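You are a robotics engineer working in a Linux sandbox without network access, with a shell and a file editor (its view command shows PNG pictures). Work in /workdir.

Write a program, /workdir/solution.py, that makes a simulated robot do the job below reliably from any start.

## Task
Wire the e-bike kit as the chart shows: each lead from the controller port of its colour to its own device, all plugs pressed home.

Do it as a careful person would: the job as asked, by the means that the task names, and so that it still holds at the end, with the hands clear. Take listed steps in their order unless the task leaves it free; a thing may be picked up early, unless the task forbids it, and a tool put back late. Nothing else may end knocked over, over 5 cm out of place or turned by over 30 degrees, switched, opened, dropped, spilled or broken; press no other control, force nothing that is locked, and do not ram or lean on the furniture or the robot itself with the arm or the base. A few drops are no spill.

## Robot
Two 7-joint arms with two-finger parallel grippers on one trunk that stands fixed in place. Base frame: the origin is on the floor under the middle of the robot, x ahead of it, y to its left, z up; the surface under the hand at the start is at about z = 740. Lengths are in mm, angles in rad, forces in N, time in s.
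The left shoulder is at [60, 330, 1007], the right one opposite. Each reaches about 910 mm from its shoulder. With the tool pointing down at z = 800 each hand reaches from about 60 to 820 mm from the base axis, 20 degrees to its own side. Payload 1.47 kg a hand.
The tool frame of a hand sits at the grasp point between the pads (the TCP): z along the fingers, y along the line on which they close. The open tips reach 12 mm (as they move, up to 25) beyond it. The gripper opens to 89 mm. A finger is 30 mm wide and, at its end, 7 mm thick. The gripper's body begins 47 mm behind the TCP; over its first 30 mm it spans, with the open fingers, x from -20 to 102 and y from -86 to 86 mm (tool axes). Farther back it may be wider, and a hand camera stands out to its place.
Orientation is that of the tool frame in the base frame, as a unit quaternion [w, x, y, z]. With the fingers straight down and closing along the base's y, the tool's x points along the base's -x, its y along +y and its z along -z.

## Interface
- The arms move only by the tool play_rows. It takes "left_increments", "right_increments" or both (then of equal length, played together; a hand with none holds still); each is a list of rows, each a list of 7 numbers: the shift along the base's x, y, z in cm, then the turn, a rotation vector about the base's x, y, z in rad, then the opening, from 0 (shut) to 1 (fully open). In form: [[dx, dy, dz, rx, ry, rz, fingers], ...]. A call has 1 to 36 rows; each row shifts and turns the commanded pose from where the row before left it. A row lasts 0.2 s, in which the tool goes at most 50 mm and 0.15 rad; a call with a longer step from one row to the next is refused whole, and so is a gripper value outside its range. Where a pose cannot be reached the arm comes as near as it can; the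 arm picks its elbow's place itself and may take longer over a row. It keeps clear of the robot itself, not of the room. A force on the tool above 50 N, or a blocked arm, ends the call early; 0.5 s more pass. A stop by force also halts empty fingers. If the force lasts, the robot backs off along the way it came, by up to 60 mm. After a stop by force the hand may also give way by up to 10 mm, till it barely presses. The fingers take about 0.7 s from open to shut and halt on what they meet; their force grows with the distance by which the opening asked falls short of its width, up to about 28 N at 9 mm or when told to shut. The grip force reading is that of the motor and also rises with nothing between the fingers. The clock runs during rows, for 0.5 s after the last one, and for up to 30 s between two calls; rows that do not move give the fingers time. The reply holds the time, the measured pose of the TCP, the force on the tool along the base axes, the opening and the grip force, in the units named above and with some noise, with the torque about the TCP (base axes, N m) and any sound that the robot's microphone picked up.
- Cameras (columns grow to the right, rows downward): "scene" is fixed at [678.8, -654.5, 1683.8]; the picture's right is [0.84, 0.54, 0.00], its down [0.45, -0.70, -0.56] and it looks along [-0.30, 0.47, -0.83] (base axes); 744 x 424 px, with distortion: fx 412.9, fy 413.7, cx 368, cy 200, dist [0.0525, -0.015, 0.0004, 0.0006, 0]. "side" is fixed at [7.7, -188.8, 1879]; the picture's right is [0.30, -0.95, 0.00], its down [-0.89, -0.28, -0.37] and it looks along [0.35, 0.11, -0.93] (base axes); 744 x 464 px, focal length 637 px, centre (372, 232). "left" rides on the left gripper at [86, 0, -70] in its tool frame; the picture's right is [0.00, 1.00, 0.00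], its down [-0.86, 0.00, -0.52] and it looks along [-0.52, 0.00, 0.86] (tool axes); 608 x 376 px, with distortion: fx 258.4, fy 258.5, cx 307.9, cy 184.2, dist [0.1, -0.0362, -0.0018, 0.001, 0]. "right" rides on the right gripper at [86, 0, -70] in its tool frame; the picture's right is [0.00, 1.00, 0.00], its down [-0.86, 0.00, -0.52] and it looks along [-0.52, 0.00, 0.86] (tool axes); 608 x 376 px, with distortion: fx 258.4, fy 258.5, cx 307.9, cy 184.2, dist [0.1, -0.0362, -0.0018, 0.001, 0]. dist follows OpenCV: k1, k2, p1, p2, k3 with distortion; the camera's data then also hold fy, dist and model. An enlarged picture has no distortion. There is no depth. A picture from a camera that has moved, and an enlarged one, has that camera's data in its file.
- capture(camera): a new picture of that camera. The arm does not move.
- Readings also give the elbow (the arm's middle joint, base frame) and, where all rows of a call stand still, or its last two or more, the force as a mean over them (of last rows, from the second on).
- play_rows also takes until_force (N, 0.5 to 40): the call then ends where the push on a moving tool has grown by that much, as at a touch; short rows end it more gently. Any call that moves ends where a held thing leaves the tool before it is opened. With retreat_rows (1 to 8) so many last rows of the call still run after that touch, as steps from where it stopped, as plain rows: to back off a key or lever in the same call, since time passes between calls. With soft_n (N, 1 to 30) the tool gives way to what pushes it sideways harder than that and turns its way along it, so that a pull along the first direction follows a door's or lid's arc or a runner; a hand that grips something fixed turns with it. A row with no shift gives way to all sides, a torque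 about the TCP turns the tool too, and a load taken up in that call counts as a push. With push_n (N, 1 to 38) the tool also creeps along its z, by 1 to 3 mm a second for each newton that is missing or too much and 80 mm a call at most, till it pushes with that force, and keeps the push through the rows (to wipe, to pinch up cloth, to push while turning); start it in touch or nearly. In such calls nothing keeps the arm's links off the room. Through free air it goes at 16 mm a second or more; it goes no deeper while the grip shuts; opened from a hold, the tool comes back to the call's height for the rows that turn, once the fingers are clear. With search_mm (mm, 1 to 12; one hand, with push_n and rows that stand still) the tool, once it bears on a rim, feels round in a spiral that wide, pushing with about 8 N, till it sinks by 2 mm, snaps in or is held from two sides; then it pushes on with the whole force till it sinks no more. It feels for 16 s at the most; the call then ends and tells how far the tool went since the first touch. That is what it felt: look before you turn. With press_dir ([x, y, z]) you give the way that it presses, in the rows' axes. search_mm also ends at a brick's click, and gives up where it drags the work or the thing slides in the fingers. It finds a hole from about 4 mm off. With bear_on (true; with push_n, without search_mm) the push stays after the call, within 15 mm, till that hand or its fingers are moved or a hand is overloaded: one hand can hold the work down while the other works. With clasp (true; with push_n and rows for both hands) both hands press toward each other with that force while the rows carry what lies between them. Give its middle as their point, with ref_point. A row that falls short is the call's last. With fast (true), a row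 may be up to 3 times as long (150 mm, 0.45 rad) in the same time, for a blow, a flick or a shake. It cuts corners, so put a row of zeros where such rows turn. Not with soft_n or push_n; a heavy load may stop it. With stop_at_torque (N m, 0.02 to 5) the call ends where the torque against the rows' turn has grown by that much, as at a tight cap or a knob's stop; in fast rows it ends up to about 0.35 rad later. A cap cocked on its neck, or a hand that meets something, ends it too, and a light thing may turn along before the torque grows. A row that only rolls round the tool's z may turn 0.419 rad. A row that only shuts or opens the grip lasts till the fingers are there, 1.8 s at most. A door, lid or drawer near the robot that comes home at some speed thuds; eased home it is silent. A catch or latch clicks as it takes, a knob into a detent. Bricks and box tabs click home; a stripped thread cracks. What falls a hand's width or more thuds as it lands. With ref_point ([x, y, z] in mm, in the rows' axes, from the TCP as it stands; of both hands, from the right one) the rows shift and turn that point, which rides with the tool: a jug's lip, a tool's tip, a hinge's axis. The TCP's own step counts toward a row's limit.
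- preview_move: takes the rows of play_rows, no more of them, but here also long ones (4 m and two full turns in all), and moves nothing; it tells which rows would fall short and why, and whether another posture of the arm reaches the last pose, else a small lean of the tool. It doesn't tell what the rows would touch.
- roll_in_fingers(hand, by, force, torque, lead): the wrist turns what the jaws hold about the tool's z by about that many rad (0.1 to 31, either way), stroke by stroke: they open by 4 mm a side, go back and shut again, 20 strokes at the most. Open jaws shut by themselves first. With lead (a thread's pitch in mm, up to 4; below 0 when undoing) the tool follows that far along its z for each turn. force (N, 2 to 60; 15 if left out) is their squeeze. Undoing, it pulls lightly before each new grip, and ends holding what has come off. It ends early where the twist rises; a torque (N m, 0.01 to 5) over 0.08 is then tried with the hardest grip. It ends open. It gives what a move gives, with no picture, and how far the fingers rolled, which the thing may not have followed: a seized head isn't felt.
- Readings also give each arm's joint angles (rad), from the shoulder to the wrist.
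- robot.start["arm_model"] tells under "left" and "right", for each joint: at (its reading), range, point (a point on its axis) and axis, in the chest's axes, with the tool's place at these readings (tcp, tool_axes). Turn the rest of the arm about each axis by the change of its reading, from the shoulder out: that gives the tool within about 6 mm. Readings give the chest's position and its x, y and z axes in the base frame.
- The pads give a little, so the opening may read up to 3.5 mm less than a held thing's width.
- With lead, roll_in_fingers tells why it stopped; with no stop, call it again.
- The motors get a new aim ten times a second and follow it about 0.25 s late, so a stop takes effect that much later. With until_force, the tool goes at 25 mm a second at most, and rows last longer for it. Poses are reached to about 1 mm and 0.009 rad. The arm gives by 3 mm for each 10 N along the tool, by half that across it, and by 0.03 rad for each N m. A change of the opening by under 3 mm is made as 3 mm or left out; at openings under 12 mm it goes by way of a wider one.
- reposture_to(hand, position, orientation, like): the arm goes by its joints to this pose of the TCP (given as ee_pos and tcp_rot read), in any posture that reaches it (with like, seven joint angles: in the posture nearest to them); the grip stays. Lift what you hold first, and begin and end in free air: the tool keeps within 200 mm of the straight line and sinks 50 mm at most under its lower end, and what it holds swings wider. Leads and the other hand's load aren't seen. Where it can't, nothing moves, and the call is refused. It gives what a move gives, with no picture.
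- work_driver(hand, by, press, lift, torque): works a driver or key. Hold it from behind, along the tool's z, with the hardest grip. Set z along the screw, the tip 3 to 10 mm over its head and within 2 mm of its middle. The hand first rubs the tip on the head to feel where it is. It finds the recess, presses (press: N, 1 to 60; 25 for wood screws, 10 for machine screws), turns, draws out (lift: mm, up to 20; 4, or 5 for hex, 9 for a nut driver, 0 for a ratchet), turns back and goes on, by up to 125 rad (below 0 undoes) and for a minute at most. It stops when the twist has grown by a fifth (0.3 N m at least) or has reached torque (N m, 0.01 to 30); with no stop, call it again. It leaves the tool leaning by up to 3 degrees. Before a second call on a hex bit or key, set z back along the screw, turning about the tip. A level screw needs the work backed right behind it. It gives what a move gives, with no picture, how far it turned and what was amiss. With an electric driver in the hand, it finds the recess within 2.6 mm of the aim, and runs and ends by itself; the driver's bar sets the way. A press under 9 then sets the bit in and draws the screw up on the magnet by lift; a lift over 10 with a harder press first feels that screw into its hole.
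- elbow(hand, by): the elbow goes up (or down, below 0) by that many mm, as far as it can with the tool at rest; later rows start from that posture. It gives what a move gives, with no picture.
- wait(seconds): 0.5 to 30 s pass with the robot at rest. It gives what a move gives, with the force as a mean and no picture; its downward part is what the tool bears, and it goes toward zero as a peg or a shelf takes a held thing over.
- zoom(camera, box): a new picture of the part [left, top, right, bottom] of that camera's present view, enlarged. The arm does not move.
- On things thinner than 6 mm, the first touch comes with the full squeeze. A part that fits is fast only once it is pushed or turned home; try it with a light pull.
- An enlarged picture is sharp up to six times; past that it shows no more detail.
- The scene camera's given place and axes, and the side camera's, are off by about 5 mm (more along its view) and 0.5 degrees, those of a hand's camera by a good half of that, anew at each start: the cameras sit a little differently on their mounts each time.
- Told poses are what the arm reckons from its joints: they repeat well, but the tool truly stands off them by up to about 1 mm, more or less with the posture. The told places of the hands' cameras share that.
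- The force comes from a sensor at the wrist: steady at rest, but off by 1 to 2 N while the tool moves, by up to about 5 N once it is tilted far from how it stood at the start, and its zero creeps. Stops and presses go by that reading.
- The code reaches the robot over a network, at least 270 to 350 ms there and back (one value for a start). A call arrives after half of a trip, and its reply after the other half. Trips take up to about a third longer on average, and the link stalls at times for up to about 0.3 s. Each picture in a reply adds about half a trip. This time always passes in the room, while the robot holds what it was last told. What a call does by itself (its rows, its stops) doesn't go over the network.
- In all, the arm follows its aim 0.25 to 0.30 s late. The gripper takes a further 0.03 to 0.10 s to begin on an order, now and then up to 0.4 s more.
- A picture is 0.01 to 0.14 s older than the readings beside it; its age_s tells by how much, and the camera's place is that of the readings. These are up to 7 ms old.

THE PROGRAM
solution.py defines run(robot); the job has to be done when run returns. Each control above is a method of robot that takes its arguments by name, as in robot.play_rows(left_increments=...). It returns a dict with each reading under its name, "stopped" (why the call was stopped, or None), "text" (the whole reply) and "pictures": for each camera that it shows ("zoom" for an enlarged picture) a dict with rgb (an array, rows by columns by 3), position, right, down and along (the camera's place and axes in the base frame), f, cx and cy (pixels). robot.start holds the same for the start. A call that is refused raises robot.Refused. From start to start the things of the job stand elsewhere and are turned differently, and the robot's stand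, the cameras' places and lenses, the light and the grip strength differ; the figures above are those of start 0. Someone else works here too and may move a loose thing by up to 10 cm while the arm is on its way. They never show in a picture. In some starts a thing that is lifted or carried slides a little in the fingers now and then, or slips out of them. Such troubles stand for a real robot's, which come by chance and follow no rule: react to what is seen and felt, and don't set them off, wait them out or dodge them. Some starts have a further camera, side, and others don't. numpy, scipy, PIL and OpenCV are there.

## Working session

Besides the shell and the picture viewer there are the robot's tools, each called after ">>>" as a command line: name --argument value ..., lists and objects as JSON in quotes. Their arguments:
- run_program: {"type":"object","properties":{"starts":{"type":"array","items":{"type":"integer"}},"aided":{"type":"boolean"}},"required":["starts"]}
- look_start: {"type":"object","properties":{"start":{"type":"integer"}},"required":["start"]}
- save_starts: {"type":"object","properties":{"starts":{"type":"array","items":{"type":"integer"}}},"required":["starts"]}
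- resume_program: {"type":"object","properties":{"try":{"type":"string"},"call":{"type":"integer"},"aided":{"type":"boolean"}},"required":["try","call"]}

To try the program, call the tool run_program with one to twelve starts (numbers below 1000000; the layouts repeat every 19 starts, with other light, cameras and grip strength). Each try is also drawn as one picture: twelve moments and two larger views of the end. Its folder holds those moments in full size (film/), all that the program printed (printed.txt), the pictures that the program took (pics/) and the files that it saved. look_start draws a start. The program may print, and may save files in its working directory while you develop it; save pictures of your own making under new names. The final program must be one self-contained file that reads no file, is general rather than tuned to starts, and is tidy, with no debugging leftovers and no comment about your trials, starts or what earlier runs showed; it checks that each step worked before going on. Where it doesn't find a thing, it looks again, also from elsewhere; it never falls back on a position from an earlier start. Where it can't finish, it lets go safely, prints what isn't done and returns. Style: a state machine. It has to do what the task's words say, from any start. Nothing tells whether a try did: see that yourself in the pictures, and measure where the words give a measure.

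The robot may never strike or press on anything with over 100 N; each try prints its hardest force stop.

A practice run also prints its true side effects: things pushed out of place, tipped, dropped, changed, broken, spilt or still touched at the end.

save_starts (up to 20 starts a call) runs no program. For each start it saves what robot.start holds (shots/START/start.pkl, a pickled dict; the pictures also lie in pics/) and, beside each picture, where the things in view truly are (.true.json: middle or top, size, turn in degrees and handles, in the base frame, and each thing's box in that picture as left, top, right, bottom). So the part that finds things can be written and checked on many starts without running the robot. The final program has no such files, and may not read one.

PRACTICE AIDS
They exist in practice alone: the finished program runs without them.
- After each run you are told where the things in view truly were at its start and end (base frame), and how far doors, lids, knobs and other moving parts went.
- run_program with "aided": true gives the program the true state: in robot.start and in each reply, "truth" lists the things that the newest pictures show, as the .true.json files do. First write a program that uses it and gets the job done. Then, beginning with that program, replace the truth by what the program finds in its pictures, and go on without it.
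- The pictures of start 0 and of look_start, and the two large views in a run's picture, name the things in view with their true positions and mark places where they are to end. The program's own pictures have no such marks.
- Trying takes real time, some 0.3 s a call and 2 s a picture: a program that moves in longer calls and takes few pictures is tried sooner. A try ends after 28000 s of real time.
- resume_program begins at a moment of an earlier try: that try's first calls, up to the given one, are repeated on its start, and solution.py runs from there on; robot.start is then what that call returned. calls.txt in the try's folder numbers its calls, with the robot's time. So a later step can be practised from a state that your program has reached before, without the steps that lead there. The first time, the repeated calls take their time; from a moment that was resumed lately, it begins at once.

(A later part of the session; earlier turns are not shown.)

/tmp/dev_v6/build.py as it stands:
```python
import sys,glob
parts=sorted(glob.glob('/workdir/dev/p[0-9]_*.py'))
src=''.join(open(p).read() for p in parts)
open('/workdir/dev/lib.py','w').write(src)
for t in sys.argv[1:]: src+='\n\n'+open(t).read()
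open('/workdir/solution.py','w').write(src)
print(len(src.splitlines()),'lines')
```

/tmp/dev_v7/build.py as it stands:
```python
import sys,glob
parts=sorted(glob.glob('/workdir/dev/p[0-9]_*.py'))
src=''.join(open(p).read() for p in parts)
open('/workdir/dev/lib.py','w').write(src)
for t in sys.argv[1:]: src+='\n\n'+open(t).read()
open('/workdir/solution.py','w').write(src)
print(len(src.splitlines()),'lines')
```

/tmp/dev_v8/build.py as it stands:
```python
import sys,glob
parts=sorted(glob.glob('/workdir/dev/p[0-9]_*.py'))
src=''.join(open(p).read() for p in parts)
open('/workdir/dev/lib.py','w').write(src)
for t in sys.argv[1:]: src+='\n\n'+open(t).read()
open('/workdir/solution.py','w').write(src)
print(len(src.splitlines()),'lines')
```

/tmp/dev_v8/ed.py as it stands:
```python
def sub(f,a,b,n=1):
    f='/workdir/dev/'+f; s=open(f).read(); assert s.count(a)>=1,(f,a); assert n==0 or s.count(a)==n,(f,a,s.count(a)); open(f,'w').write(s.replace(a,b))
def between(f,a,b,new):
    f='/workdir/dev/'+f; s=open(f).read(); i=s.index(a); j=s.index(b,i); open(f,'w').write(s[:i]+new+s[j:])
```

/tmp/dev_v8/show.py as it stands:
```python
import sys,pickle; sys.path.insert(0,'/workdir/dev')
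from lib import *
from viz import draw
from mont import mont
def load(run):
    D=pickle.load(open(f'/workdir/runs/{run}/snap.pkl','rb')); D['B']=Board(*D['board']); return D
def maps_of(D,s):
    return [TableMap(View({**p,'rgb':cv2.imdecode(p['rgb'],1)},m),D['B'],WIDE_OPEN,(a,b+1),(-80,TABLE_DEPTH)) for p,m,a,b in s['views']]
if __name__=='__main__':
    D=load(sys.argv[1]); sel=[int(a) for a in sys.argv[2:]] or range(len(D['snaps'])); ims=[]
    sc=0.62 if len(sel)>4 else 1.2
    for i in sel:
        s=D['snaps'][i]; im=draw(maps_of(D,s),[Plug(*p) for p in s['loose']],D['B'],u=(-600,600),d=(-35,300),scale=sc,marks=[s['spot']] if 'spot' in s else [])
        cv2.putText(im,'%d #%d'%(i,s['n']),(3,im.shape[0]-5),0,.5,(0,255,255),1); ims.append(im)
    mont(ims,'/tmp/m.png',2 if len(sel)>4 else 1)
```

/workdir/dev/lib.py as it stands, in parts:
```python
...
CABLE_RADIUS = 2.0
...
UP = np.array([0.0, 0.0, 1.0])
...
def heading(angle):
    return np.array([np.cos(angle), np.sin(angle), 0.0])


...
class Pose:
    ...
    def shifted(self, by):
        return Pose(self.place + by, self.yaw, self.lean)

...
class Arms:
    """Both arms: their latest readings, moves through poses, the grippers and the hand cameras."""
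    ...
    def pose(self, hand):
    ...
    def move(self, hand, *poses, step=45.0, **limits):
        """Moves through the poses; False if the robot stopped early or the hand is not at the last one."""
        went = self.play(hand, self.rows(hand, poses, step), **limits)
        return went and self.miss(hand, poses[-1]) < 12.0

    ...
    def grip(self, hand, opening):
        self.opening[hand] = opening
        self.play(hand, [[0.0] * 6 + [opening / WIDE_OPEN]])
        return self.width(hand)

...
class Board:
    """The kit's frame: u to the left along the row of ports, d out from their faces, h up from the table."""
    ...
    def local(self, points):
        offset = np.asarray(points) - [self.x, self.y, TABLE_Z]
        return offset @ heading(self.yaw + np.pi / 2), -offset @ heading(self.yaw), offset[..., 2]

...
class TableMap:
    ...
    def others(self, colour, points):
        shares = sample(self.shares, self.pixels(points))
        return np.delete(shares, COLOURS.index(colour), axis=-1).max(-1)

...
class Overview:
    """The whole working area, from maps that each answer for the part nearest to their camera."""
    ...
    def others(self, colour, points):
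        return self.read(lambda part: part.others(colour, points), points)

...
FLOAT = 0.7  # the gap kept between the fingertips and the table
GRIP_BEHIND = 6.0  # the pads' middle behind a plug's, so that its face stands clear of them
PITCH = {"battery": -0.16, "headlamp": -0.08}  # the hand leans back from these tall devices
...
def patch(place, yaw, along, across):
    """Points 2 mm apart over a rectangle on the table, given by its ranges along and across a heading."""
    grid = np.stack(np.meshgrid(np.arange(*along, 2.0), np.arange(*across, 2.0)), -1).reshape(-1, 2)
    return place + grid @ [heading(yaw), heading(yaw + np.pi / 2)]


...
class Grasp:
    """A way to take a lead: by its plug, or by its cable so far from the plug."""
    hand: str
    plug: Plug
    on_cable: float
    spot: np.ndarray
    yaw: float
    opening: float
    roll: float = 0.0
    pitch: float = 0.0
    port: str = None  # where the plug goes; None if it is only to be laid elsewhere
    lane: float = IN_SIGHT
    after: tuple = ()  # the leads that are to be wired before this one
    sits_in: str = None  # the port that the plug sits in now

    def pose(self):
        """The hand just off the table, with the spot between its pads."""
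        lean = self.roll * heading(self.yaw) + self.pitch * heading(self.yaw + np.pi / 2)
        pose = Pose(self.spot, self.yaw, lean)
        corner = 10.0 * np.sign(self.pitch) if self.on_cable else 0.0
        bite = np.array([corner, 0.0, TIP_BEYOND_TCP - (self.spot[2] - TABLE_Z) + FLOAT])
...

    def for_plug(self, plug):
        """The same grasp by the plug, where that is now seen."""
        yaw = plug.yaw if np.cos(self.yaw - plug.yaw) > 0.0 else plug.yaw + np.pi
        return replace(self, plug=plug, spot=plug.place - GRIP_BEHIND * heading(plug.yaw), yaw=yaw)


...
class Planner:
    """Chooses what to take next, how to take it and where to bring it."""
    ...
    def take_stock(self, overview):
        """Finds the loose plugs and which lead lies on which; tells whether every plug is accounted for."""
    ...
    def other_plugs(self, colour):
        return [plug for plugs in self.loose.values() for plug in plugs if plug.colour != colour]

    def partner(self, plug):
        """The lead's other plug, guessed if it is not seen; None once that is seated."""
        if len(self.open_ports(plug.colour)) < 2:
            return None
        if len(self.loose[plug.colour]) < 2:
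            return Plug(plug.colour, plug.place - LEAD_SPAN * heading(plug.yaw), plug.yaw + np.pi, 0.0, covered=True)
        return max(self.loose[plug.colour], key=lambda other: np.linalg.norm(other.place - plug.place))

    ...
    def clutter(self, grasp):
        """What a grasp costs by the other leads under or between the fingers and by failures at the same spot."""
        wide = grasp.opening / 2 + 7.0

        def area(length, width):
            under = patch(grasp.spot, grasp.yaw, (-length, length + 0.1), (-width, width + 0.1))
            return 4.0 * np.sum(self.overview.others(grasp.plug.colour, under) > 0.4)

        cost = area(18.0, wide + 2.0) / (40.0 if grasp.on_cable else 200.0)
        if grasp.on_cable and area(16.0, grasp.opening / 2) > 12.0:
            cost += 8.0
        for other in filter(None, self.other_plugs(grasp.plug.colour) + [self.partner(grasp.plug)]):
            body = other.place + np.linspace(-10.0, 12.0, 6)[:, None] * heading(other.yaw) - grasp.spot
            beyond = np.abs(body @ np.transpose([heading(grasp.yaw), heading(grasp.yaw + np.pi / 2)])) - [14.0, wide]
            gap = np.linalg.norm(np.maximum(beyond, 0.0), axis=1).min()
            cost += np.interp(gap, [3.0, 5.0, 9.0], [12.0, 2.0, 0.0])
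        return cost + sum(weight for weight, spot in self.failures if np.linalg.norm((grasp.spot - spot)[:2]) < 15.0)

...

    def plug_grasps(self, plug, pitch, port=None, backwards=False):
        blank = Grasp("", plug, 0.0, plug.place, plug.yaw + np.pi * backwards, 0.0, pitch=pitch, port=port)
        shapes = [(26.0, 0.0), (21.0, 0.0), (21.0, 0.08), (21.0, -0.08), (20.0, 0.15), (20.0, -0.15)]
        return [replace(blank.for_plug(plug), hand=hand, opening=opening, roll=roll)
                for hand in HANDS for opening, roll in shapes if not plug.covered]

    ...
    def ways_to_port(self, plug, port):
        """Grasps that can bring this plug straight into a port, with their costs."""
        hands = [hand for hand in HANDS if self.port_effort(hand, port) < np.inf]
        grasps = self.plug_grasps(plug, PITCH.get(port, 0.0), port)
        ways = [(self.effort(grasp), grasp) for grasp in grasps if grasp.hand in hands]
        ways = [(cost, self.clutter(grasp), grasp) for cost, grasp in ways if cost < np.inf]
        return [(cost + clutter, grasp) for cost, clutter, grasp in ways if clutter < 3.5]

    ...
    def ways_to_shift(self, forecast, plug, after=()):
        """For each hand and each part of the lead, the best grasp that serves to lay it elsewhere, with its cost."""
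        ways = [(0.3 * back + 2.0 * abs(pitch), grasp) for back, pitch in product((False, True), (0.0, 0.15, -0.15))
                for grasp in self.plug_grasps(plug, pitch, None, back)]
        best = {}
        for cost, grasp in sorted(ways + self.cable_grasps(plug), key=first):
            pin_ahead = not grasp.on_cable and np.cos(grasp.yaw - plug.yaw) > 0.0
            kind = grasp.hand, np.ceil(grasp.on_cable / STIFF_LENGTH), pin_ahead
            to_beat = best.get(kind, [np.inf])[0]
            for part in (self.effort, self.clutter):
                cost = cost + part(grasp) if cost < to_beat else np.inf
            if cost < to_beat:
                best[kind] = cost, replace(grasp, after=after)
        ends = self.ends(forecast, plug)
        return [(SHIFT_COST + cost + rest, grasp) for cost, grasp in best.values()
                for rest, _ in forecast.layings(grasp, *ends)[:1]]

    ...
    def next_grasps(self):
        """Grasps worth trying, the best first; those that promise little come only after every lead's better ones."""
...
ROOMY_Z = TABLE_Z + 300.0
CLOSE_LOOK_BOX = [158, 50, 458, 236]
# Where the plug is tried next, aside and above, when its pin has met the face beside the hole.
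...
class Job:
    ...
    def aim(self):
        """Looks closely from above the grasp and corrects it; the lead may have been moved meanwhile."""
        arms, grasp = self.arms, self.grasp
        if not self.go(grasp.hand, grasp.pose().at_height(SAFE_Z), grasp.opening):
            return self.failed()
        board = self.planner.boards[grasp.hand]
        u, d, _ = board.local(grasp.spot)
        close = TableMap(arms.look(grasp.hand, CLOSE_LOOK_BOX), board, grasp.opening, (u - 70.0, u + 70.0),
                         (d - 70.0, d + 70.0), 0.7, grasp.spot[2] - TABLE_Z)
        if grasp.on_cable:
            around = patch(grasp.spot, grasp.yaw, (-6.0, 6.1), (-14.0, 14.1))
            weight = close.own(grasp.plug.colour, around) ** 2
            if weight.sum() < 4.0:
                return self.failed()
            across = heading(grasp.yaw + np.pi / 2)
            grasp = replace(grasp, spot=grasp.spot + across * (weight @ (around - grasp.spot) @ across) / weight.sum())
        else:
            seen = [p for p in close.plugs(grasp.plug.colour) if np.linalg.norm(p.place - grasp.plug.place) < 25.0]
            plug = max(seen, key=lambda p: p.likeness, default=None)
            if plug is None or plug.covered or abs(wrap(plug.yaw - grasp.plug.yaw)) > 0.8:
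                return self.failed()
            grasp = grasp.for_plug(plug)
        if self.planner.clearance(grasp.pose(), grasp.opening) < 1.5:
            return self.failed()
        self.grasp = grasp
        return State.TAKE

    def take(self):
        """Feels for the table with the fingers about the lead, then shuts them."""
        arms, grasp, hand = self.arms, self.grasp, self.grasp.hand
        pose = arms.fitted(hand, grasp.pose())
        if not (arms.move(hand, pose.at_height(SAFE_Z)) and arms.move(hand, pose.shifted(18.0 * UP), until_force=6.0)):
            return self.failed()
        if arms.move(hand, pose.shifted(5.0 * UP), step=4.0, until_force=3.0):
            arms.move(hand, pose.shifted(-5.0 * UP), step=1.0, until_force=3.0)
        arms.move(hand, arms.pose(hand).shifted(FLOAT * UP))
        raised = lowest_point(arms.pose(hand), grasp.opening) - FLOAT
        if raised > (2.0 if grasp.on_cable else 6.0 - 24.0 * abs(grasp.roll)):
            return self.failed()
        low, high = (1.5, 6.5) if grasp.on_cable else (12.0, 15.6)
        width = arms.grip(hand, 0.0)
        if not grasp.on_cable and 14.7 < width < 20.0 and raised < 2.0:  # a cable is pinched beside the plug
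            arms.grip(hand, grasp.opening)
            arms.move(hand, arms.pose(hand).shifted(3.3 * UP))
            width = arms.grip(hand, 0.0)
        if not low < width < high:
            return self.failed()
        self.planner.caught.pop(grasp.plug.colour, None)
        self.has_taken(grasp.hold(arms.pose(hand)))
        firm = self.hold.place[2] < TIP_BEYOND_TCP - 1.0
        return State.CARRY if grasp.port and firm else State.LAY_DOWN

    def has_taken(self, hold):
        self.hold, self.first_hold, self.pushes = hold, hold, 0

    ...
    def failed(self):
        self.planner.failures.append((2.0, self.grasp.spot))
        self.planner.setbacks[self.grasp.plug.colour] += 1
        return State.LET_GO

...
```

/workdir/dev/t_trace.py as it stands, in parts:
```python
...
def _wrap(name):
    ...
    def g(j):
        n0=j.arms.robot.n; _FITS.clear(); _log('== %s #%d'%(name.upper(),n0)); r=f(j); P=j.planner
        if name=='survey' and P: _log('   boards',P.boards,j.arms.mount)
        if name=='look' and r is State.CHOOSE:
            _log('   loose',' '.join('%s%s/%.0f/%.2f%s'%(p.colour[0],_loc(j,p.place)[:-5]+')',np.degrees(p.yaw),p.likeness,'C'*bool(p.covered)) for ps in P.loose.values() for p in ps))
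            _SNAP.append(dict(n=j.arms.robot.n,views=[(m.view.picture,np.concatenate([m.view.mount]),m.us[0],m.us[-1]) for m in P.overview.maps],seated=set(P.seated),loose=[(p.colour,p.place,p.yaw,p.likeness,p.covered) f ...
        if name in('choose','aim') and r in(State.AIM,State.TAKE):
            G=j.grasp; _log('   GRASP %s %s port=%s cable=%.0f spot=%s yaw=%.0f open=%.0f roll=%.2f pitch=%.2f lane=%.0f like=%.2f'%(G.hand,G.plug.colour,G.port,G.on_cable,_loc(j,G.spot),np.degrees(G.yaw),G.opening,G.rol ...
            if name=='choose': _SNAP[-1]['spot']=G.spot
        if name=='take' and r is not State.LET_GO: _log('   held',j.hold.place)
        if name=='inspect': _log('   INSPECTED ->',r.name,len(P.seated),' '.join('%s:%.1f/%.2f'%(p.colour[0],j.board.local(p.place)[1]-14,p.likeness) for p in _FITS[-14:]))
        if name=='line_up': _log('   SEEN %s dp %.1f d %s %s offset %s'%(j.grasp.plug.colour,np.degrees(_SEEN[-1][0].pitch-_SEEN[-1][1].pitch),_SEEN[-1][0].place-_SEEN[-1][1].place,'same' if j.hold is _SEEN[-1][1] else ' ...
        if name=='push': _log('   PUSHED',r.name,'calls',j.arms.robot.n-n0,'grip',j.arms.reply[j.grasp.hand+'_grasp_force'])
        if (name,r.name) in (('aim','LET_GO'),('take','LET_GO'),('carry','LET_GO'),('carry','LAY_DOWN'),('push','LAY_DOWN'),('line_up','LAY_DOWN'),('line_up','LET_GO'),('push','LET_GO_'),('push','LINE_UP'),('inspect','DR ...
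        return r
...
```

```bash
cd /workdir/dev; python3 - <<'E'
from ed import *
f='p5_plan.py'
sub(f,'''    pitch: float = 0.0
    port''','''    pitch: float = 0.0
    behind: float = GRIP_BEHIND
    beside_cable: bool = False  # whether another lead lies between the open pads
    port''')
sub(f,'spot=plug.place - GRIP_BEHIND * heading(plug.yaw), yaw=yaw)','spot=plug.place - self.behind * heading(plug.yaw), yaw=yaw)')
sub(f,'''    def for_plug(self, plug):''','''    def foreign_area(self, sight, length, width):
        """How much of other leads lies within so much along and across from the spot."""
        under = patch(self.spot, self.yaw, (-length, length + 0.1), (-width, width + 0.1))
        return 4.0 * np.sum(sight.others(self.plug.colour, under) > 0.4)

    def for_plug(self, plug):''')
between(f,'        wide = grasp.opening / 2 + 7.0','        return cost + sum(weight','''        inner, outer = grasp.opening / 2, grasp.opening / 2 + 7.0
        cost = grasp.foreign_area(self.overview, 18.0, outer + 2.0) / (40.0 if grasp.on_cable else 200.0)
        if grasp.on_cable and grasp.foreign_area(self.overview, PAD_HALF, inner) > 12.0:
            cost += 8.0
        axes = np.transpose([heading(grasp.yaw), heading(grasp.yaw + np.pi / 2)])
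        for other in filter(None, self.other_plugs(grasp.plug.colour) + [self.partner(grasp.plug)]):
            body, off_table = (abs((np.outer(along, heading(other.yaw)) + other.place - grasp.spot) @ axes)
                               for along in (np.linspace(-10.0, 12.0, 6), np.linspace(-42.0, 23.0, 14)))
            gap = np.linalg.norm(np.maximum(body - [14.0, outer], 0.0), axis=1).min()
            cost += np.interp(gap, [3.0, 5.0, 9.0], [12.0, 2.0, 0.0])
            cost += np.interp((off_table - [PAD_HALF, inner]).max(1).min(), [-1.0, 3.0], [7.0, 0.0])
''')
sub(f,'''GRIP_BEHIND = 6.0''','''PAD_HALF = 16.0
GRIP_BEHIND = 6.0''')
sub(f,'''    def plug_grasps(self, plug, pitch, port=None, backwards=False):
        blank = Grasp("", plug, 0.0, plug.place, plug.yaw + np.pi * backwards, 0.0, pitch=pitch, port=port)
''','''    def plug_grasps(self, plug, backwards=False, **details):
        blank = Grasp("", plug, 0.0, plug.place, plug.yaw + np.pi * backwards, 0.0, **details)
''')
sub(f,'self.plug_grasps(plug, PITCH.get(port, 0.0), port)','self.plug_grasps(plug, pitch=PITCH.get(port, 0.0), port=port)')
sub(f,'''        ways = [(0.3 * back + 2.0 * abs(pitch), grasp) for back, pitch in product((False, True), (0.0, 0.15, -0.15))
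                for grasp in self.plug_grasps(plug, pitch, None, back)]
''','''        ways = [(0.3 * back + 2.0 * abs(pitch) + 0.3 * (behind < 0.0), grasp)
                for back, pitch, behind in product((False, True), (0.0, 0.15, -0.15), (GRIP_BEHIND, -GRIP_BEHIND))
                for grasp in self.plug_grasps(plug, back, pitch=pitch, behind=behind)]
''')
f='p6_job.py'
sub(f,'''            grasp = grasp.for_plug(plug)
''','''            grasp = grasp.for_plug(plug)
            grasp = replace(grasp, beside_cable=grasp.foreign_area(close, PAD_HALF, grasp.opening / 2) > 20.0)
''')
between(f,'        low, high = (1.5, 6.5)','        self.planner.caught.pop(grasp.plug.colour, None)','''        if not (1.5 < arms.grip(hand, 0.0) < 6.5 if grasp.on_cable else self.shut_on_plug(on_table=raised < 2.0)):
            return self.failed()
''')
sub(f,'''    def has_taken(self''','''    def shut_on_plug(self, on_table):
        """Shuts the fingers, above any cable beside the plug; tells whether they hold the plug and nothing else."""
        arms, grasp, hand = self.arms, self.grasp, self.grasp.hand
        if on_table:
            if not grasp.beside_cable and 12.0 < arms.grip(hand, 0.0) < PLUG_ALONE:
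                return True
            arms.grip(hand, grasp.opening)
            arms.move(hand, arms.pose(hand).shifted((2 * CABLE_RADIUS - FLOAT) * UP))
        return 12.0 < arms.grip(hand, 0.0) < PLUG_ALONE + (0.0 if grasp.beside_cable else 0.5)

    def has_taken(self''')
sub(f,'''CLOSE_LOOK_BOX =''','''PLUG_ALONE = 14.6  # the fingers stand wider than this when they pinch something beside a plug
CLOSE_LOOK_BOX =''')
sub('t_trace.py',"like=%.2f'%(G.hand","like=%.2f%s'%(G.hand"); sub('t_trace.py',"G.lane,G.plug.likeness))","G.lane,G.plug.likeness,' FWD'*(G.behind<0)+' BESIDE'*bool(G.beside_cable)))")
E
cd ..; python3 dev/build.py; awk 'length>120' dev/lib.py; cat > dev/replan.py <<'E'
import sys,time,types,pickle; sys.path.insert(0,'/workdir/dev')
from show import *
run=sys.argv[1]; D=load(run); st=pickle.load(open('/workdir/shots/%d/start.pkl'%(int(run.split('start')[1])%19),'rb'))
A=Arms(types.SimpleNamespace(start=st))
for i in map(int,sys.argv[2:]):
    s=D['snaps'][i]; P=Planner(A,{h:Board(*b) for h,b in D['boards'].items()}); P.seated=set(s['seated']); P.failures=s['failures']; P.setbacks=s['setbacks']
    t=time.time(); P.take_stock(Overview(maps_of(D,s))); G=next(P.next_grasps(),None)
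    print(i,G and (G.hand,G.plug.colour,G.port,G.on_cable,np.round(P.board.local(G.spot)).tolist(),G.behind,G.sits_in),round(time.time()-t,1))
E
python3 dev/replan.py 035_start5710 0 3 4 6 7 8 9 10 16 17 18 19; python3 dev/replan.py 034_start3806 0 1 2
```

```text
1614 lines
0 ('left', 'yellow', None, 0.0, [189.0, 128.0, 7.0], 6.0, None) 3.6
3 ('left', 'green', 'display', 0.0, [-61.0, 72.0, 7.0], 6.0, None) 2.4
4 ('right', 'blue', 'pedal sensor', 0.0, [-453.0, 160.0, 7.0], 6.0, None) 2.5
6 ('right', 'orange', None, 0.0, [-379.0, 155.0, 7.0], 6.0, None) 3.0
7 ('left', 'green', None, 0.0, [-16.0, 134.0, 7.0], -6.0, None) 2.0
8 ('left', 'green', None, 0.0, [-15.0, 139.0, 7.0], -6.0, None) 3.4
9 ('left', 'green', None, 0.0, [285.0, 14.0, 36.0], 6.0, 'display') 3.0
10 ('right', 'orange', 'orange', 0.0, [-125.0, 149.0, 7.0], 6.0, None) 2.1
16 ('left', 'green', 'display', 0.0, [328.0, 115.0, 7.0], 6.0, None) 2.6
17 ('left', 'green', None, 0.0, [285.0, 14.0, 36.0], 6.0, 'display') 2.1
18 ('left', 'yellow', None, 154.0, [188.0, 145.0, 2.0], 6.0, None) 1.9
19 ('right', 'yellow', 'yellow', 0.0, [31.0, 200.0, 7.0], 6.0, None) 2.3
0 ('left', 'white', 'white', 0.0, [61.0, 40.0, 7.0], 6.0, None) 2.6
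1 ('left', 'yellow', None, 0.0, [124.0, 136.0, 7.0], -6.0, None) 3.1
2 ('right', 'white', None, 136.0, [187.0, 127.0, 2.0], 6.0, None) 2.9
```

```bash
cd /workdir && python3 dev/build.py dev/t_trace.py && wc -l solution.py && ls runs | tail -5
```

```text
1693 lines
1693 solution.py
035_start5709
035_start5710
035_start5711
035_start5712
035_start5715
```

```bash
cd /workdir && cat dev/p6_job.py
```

```text
# ---------------------------------------------------------------- the job
MOST_ROUNDS = 60
# The usual places of a camera for looking over the table, and further ones: along the board, height, tilt.
LOOKOUTS = [[(280.0, 385.0, 0.03), (-280.0, 385.0, 0.03)],
            [(0.0, 385.0, 0.03), (440.0, 300.0, 0.2), (-440.0, 300.0, 0.2)]]
ROOMY_Z = TABLE_Z + 300.0
PLUG_ALONE = 14.6  # the fingers stand wider than this when they pinch something beside a plug
CLOSE_LOOK_BOX = [158, 50, 458, 236]
# Where the plug is tried next, aside and above, when its pin has met the face beside the hole.
PUSH_OFFSETS = [(0.0, 0.0), (0.0, 3.0), (0.0, -3.0), (3.0, 0.0), (-3.0, 0.0), (0.0, 6.0), (0.0, -6.0)]


class State(Enum):
    FIND_BOARD = auto()
    SURVEY = auto()
    LOOK = auto()
    CHOOSE = auto()
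    AIM = auto()
    TAKE = auto()
    CARRY = auto()
    LINE_UP = auto()
    PUSH = auto()
    LAY_DOWN = auto()
    LET_GO = auto()
    PRESS_AGAIN = auto()
    INSPECT = auto()
    DRAW_OUT = auto()
    FINISH = auto()
    END = auto()


class Job:
    def __init__(self, robot):
        self.arms = Arms(robot)
        self.board = None
        self.planner = None
        self.grasp = None
        self.hold = self.first_hold = None
        self.offset = PUSH_OFFSETS[0]
        self.pushes = 0
        self.pressed_again = set()
        self.rounds = 0
        self.fruitless_looks = 0

    def run(self):
        state = State.FIND_BOARD
        while state is not State.END:
            try:
                state = getattr(self, state.name.lower())()
            except self.arms.robot.Refused as refusal:
                print(f"Refused in {state.name}: {refusal}")
                state = State.END if state is State.FINISH else State.FINISH

    # ------------------------------------------------------------ getting about
    def park(self, hand):
        y = SIDE[hand] * 480.0
        if self.board:
            y = np.clip(SIDE[hand] * 540.0, self.board.y - 600.0, self.board.y + 600.0)
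        pose = Pose(np.array([330.0, y, TABLE_Z + 260.0]), 0.0)
        return self.arms.miss(hand, pose) < 12.0 or self.arms.travel(hand, pose, WIDE_OPEN)

    def go(self, hand, pose, opening=WIDE_OPEN):
        """Brings an empty hand to a pose over the table, with the other one out of its way."""
        self.park(HANDS[1 - HANDS.index(hand)])
        return self.arms.travel(hand, pose, opening)

    def view_from(self, pose, hand=None):
        """A picture from this pose, with the hand that takes it most easily; None if none gets there."""
        hands = [hand] if hand else sorted(HANDS, key=lambda h: np.linalg.norm(pose.place - self.arms.shoulder[h]))
        for hand in hands:
            if self.arms.strain(hand, pose) <= 1.0 and self.go(hand, pose):
                if pose.place[2] > ROOMY_Z:
                    self.arms.unwind(hand)
                return self.arms.look(hand)
        return None

    def facing(self, hand, target, out, up):
        """The pose whose camera looks at a place on the kit from the front, as squarely as the wrist allows."""
        middle = self.arms.bearing(hand, target)
        yaw = middle + np.clip(wrap(np.pi - middle), -2.55, 2.55)
        return Pose(target + (out - CAMERA_PLACE[0]) * heading(yaw) + (up + CAMERA_PLACE[2]) * UP, yaw)

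    def lookout(self, u, up, tilt=0.0):
        """The pose whose camera looks back over the table from above the ports' faces."""
        pose = Pose(self.board.point(u, 14.0, up), self.board.yaw, -tilt * heading(self.board.yaw + np.pi / 2))
        return pose.shifted(-pose.axes() @ CAMERA_PLACE)

    # ------------------------------------------------------------ the states
    def find_board(self):
        """Finds the controller in the first pictures, or else by looking round with the hands' cameras."""
        pictures = {} if self.rounds else self.arms.robot.start["pictures"]
        for camera in sorted(pictures, key=lambda name: name not in HANDS):
            self.board = self.board or find_controller(View(pictures[camera]))
        for x, y in product((550.0, 700.0), (0.0, -300.0, 300.0)):
            if self.board is None:
                hand = "left" if y > 0.0 else "right"
                view = self.view_from(self.facing(hand, np.array([x, y, TABLE_Z]), 290.0, 360.0), hand)
                self.board = view and find_controller(view)
        return State.SURVEY if self.board else State.FINISH

    def survey(self):
        """Measures the ports with each hand's own camera, after finding how that camera sits on its mount."""
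        arms, views = self.arms, {}
        for hand in HANDS:
            fronts = [self.view_from(self.facing(hand, self.board.point(u, 0.0, PORT_HEIGHT), 150.0, 200.0), hand)
                      for u in (0.0, SIDE[hand] * 260.0)]
            pictures = [view.picture for view in fronts if view]
            for u in SIDE[hand] * np.array([250.0, 130.0, 370.0]):
                over_table = Pose(self.board.point(u, 150.0, SAFE_Z - TABLE_Z), self.board.yaw + SIDE[hand] * np.pi / 2)
                view = self.view_from(over_table, hand)
                mount = view and calibrate(pictures + [view.picture])
                if mount is not None:
                    arms.mount[hand] = mount
                    break
            views[hand] = [View(picture, arms.mount[hand]) for picture in pictures]
        fronts = views["left"] + views["right"]
        guesses = filter(None, chain(map(find_controller, fronts), [self.board]))
        self.board = next(filter(None, (fit_board(fronts, guess) for guess in guesses)), None)
        if self.board is None:
            self.rounds += 1
            return State.FIND_BOARD if self.rounds < 3 else State.FINISH
        self.planner = Planner(arms, {hand: fit_board(views[hand], self.board) or self.board for hand in HANDS})
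        return State.LOOK

    def look(self):
        """Finds the loose plugs; looks from more places when one is missing or nothing could be done last time."""
        planner, maps = self.planner, []
        if "pop" in " ".join(self.arms.sounds):
            return State.INSPECT
        if len(planner.seated) == len(PORTS):
            return State.INSPECT if self.pressed_again == planner.seated else State.PRESS_AGAIN
        self.rounds += 1
        if self.rounds > MOST_ROUNDS:
            return State.FINISH
        last_u = self.board.local(self.grasp.spot)[0] if self.grasp else 0.0
        for lookouts in LOOKOUTS:
            for u, *stance in sorted(lookouts, key=lambda lookout: abs(lookout[0] - last_u)):
                view = self.view_from(self.lookout(u, *stance))
                if view:
                    maps.append(TableMap(view, self.board, WIDE_OPEN, (u - 400.0, u + 400.0), (-80.0, TABLE_DEPTH)))
            if planner.take_stock(Overview(maps)) and not self.fruitless_looks:
                break
        return State.CHOOSE

    def choose(self):
        arms, planner = self.arms, self.planner
        for grasp in planner.next_grasps():
            if grasp.sits_in:
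                self.grasp, self.fruitless_looks = grasp, 0
                return State.DRAW_OUT
            pose = arms.fitted(grasp.hand, grasp.pose())
            if grasp.port:
                way = planner.carry_way(grasp, pose, grasp.hold(pose)) + planner.approach(grasp, grasp.hold(pose))
            else:
                way = planner.laying_poses(grasp)[:1]
            self.park(HANDS[1 - HANDS.index(grasp.hand)])
            if way and arms.reaches(grasp.hand, [pose.at_height(SAFE_Z), pose] + way):
                self.grasp, self.fruitless_looks = grasp, 0
                return State.AIM
        self.fruitless_looks += 1
        return State.LOOK if self.fruitless_looks < 3 else State.INSPECT

    def aim(self):
        """Looks closely from above the grasp and corrects it; the lead may have been moved meanwhile."""
        arms, grasp = self.arms, self.grasp
        if not self.go(grasp.hand, grasp.pose().at_height(SAFE_Z), grasp.opening):
            return self.failed()
        board = self.planner.boards[grasp.hand]
        u, d, _ = board.local(grasp.spot)
        close = TableMap(arms.look(grasp.hand, CLOSE_LOOK_BOX), board, grasp.opening, (u - 70.0, u + 70.0),
                         (d - 70.0, d + 70.0), 0.7, grasp.spot[2] - TABLE_Z)
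        if grasp.on_cable:
            around = patch(grasp.spot, grasp.yaw, (-6.0, 6.1), (-14.0, 14.1))
            weight = close.own(grasp.plug.colour, around) ** 2
            if weight.sum() < 4.0:
                return self.failed()
            across = heading(grasp.yaw + np.pi / 2)
            grasp = replace(grasp, spot=grasp.spot + across * (weight @ (around - grasp.spot) @ across) / weight.sum())
        else:
            seen = [p for p in close.plugs(grasp.plug.colour) if np.linalg.norm(p.place - grasp.plug.place) < 25.0]
            plug = max(seen, key=lambda p: p.likeness, default=None)
            if plug is None or plug.covered or abs(wrap(plug.yaw - grasp.plug.yaw)) > 0.8:
                return self.failed()
            grasp = grasp.for_plug(plug)
            grasp = replace(grasp, beside_cable=grasp.foreign_area(close, PAD_HALF, grasp.opening / 2) > 20.0)
        if self.planner.clearance(grasp.pose(), grasp.opening) < 1.5:
            return self.failed()
        self.grasp = grasp
        return State.TAKE

    def take(self):
        """Feels for the table with the fingers about the lead, then shuts them."""
        arms, grasp, hand = self.arms, self.grasp, self.grasp.hand
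        pose = arms.fitted(hand, grasp.pose())
        if not (arms.move(hand, pose.at_height(SAFE_Z)) and arms.move(hand, pose.shifted(18.0 * UP), until_force=6.0)):
            return self.failed()
        if arms.move(hand, pose.shifted(5.0 * UP), step=4.0, until_force=3.0):
            arms.move(hand, pose.shifted(-5.0 * UP), step=1.0, until_force=3.0)
        arms.move(hand, arms.pose(hand).shifted(FLOAT * UP))
        raised = lowest_point(arms.pose(hand), grasp.opening) - FLOAT
        if raised > (2.0 if grasp.on_cable else 6.0 - 24.0 * abs(grasp.roll)):
            return self.failed()
        if not (1.5 < arms.grip(hand, 0.0) < 6.5 if grasp.on_cable else self.shut_on_plug(on_table=raised < 2.0)):
            return self.failed()
        self.planner.caught.pop(grasp.plug.colour, None)
        self.has_taken(grasp.hold(arms.pose(hand)))
        firm = self.hold.place[2] < TIP_BEYOND_TCP - 1.0
        return State.CARRY if grasp.port and firm else State.LAY_DOWN

    def shut_on_plug(self, on_table):
        """Shuts the fingers, above any cable beside the plug; tells whether they hold the plug and nothing else."""
        arms, grasp, hand = self.arms, self.grasp, self.grasp.hand
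        if on_table:
            if not grasp.beside_cable and 12.0 < arms.grip(hand, 0.0) < PLUG_ALONE:
                return True
            arms.grip(hand, grasp.opening)
            arms.move(hand, arms.pose(hand).shifted((2 * CABLE_RADIUS - FLOAT) * UP))
        return 12.0 < arms.grip(hand, 0.0) < PLUG_ALONE + (0.0 if grasp.beside_cable else 0.5)

    def has_taken(self, hold):
        self.hold, self.first_hold, self.pushes = hold, hold, 0

    def holding(self):
        return self.arms.width(self.grasp.hand) > (1.5 if self.grasp.on_cable else 11.0)

    def bring(self, way, then):
        """Moves the held plug, minding that its lead may be caught or that it may slip out."""
        arrived = self.arms.move(self.grasp.hand, *way, until_force=6.0)
        if not self.holding():
            return self.failed()
        if not arrived:
            self.planner.caught[self.grasp.plug.colour] = self.grasp.spot
        return then if arrived else State.LAY_DOWN

    def carry(self):
        planner, grasp = self.planner, self.grasp
        way = planner.carry_way(grasp, self.arms.pose(grasp.hand), self.hold)
        return self.bring(way + [planner.over_port(grasp, self.hold, IN_SIGHT)], State.LINE_UP)

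    def line_up(self):
        """Looks whether the plug has tilted or slid in the fingers, and brings it before its port accordingly."""
        seen = see_hold(self.arms.look(self.grasp.hand, HOLD_BOX), self.first_hold)
        seen = seen.within(-0.45, self.first_hold.pitch + 0.04)
        hold = self.first_hold if seen.agrees(self.first_hold) else seen
        self.hold, self.offset = hold, PUSH_OFFSETS[self.pushes if hold.agrees(self.hold) else 0]
        return self.bring(self.planner.approach(self.grasp, self.hold), State.PUSH)

    def push(self):
        """Pushes the plug straight at its port; if it does not latch, backs off for another look and another try."""
        arms, planner, grasp, hand = self.arms, self.planner, self.grasp, self.grasp.hand
        before = planner.seat_pose(hand, grasp.port, self.hold, LINE_UP, *self.offset)
        self.pushes += 1
        if arms.move(hand, before, step=5.0, until_force=8.0):
            latched, slid = self.press_home(hand)
            if latched:
                planner.seated.add(grasp.port)
                self.pressed_again.clear()
                return State.LET_GO
            arms.move(hand, before, step=5.0)
            if self.pushes < len(PUSH_OFFSETS) and not slid:
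                return self.bring([planner.over_port(grasp, self.hold, IN_SIGHT)], State.LINE_UP)
        planner.setbacks[grasp.plug.colour] += 2
        return State.LAY_DOWN

    def press_home(self, hand, latched=False):
        """Presses the held plug in by small steps, giving way to what pushes it aside, as that would jam the pin.
        The push rises slowly in the hole and fast on the face.  Tells whether the plug has latched, and
        whether the hand went so far that the plug must otherwise have slid in the fingers."""
        arms, inward = self.arms, heading(self.planner.boards[hand].yaw)
        heard, unloaded, start = len(arms.sounds), arms.force(hand), arms.pose(hand).place
        aim, step, pushes, depths = start, 4.0 * inward, [0.0], [0.0]
        for _ in range(24):
            went = arms.nudge(hand, step)
            latched = latched or "snap" in " ".join(arms.sounds[heard:])
            place, force = arms.pose(hand).place, arms.force(hand) - unloaded
            aim, push = aim + step if went else place, -force @ inward
            pushes.append(max(push, pushes[-1]))
            depths.append((place - start) @ inward)
            entered = depths[-1] - np.interp(2.5, pushes, depths) > 2.2
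            enough = 15.0 if latched else 28.0 if entered else 11.0
            if not went or push > enough or depths[-1] > LINE_UP - PLUG_FACE + 8.0:
                break
            step = 2.0 * inward + 0.25 * (force + push * inward) + 0.5 * (push > 2.0) * UP
        arms.nudge(hand, place - aim + inward)
        return latched or "snap" in " ".join(arms.sounds[heard:]), depths[-1] > LINE_UP - PLUG_FACE

    def lay_down(self):
        """Lays what the hand holds on a free part of the table, or nearer by if the lead is caught on the way."""
        arms, grasp, hand = self.arms, self.grasp, self.grasp.hand
        self.planner.setbacks[grasp.plug.colour] += 1
        here = arms.pose(hand)
        lifted, clear = self.planner.lift_way(here, 40.0 if grasp.on_cable else CARRY_HEIGHT)
        if not grasp.on_cable:
            place = np.append((here.place + here.axes() @ self.hold.place)[:2], TABLE_Z + PLUG_RADIUS)
            plug = replace(grasp.plug, place=place, yaw=here.yaw + grasp.plug.yaw - grasp.yaw)
            grasp = replace(grasp, yaw=here.yaw).for_plug(plug)
        for pose in self.planner.laying_poses(grasp):
            way = [lifted, clear, pose.at_height(lifted.place[2])]
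            if arms.reaches(hand, way + [pose]):
                if not arms.move(hand, *way, until_force=5.0):
                    caught = arms.pose(hand)
                    share = min(1.0, 25.0 / max(np.linalg.norm(caught.place - clear.place), 1.0))
                    arms.move(hand, caught.towards(clear, share), until_force=5.0)
                break
        pose = arms.pose(hand)
        down = pose.shifted((FLOAT + 1.0 - lowest_point(pose, grasp.opening)) * UP)
        if self.planner.clearance(down, grasp.opening) > 1.5:
            arms.move(hand, down, step=4.0, until_force=4.0)
        if grasp.plug.colour in self.planner.caught:
            self.planner.caught[grasp.plug.colour] = down.place
        return State.LET_GO

    def failed(self):
        self.planner.failures.append((2.0, self.grasp.spot))
        self.planner.setbacks[self.grasp.plug.colour] += 1
        return State.LET_GO

    def let_go(self):
        arms, hand = self.arms, self.grasp.hand
        arms.grip(hand, max(self.grasp.opening, 22.0))
        if arms.pose(hand).place[2] < SAFE_Z - 5.0:
            arms.move(hand, arms.pose(hand).at_height(SAFE_Z))
        return State.LOOK

    def take_seated(self):
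        """Shuts the fingers on a plug that sits in its port; tells whether they hold it."""
        arms, grasp, hand = self.arms, self.grasp, self.grasp.hand
        self.has_taken(usual_hold(grasp.sits_in))
        pose = self.planner.seat_pose(hand, grasp.sits_in, self.hold, PLUG_FACE + 1.0)
        if not (self.go(hand, pose.at_height(SAFE_Z), grasp.opening) and arms.move(hand, pose, until_force=6.0)):
            return False
        arms.grip(hand, 0.0)
        return self.holding()

    def press_again(self):
        """Presses the next plug of the row home once more: a tug on a lead draws its plug back without a sound."""
        port = min(self.planner.seated - self.pressed_again, key=PORTS.get)
        self.pressed_again.add(port)
        self.grasp = self.planner.seated_grasp(port, back_in=True)
        if self.take_seated():
            self.press_home(self.grasp.hand, latched=True)
        return State.LET_GO

    def inspect(self):
        """Looks at the seated plugs from close above; those that are out or stand off their ports are done anew."""
        planner, board, standing_off = self.planner, self.board, []
        self.arms.sounds.clear()
        for middle in (290.0, 0.0, -290.0):
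            ports = [port for port in planner.seated if abs(PORTS[port] - middle) < 145.0]
            view = ports and self.view_from(self.lookout(middle, 235.0, 0.15))
            if not view:
                continue
            strip = TableMap(view, board, WIDE_OPEN, (middle - 170.0, middle + 170.0), (-5.0, 110.0), 0.7, PORT_HEIGHT)
            plugs = [strip.fit_plug(LEAD_OF[port], board.seat(port), board.yaw) for port in ports]
            us, ds, _ = board.local([plug.place for plug in plugs])
            flush = np.clip(np.median(ds), PLUG_FACE - 3.0, PLUG_FACE - 0.5)
            for port, plug, u, d in zip(ports, plugs, us, ds):
                if plug.likeness < 0.45 or abs(u - PORTS[port]) > 6.0 or d > flush + PIN_LENGTH:
                    planner.seated.remove(port)
                    self.fruitless_looks = 0
                elif d > flush + 3.0 and planner.setbacks[plug.colour] < MOST_SETBACKS:
                    standing_off.append(port)
        if standing_off:
            self.grasp = planner.seated_grasp(standing_off[0], back_in=True)
            return State.DRAW_OUT
        return State.FINISH if len(planner.seated) == len(PORTS) or self.fruitless_looks >= 3 else State.LOOK

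    def draw_out(self):
        """Draws a plug out of its port: one that is not quite home, or one whose lead is stuck at its other end."""
        arms, planner, grasp, hand = self.arms, self.planner, self.grasp, self.grasp.hand
        planner.setbacks[grasp.plug.colour] += 3
        if not self.take_seated():
            return State.LET_GO
        planner.seated.remove(grasp.sits_in)
        planner.caught.pop(grasp.plug.colour, None)
        planner.loose.setdefault(grasp.plug.colour, []).append(grasp.plug)
        arms.move(hand, planner.seat_pose(hand, grasp.sits_in, self.hold, LINE_UP), step=3.0)
        arms.sounds.clear()
        if not grasp.port:
            return State.LAY_DOWN
        return self.bring([planner.over_port(grasp, self.hold, IN_SIGHT)], State.LINE_UP)

    def finish(self):
        for hand in HANDS:
            self.park(hand)
        seated = self.planner.seated if self.planner else set()
        missing = [port for port in PORTS if port not in seated]
        print("Not plugged in: " + ", ".join(missing) if missing else "All seven leads are wired.")
        return State.END


def run(robot):
    Job(robot).run()
```

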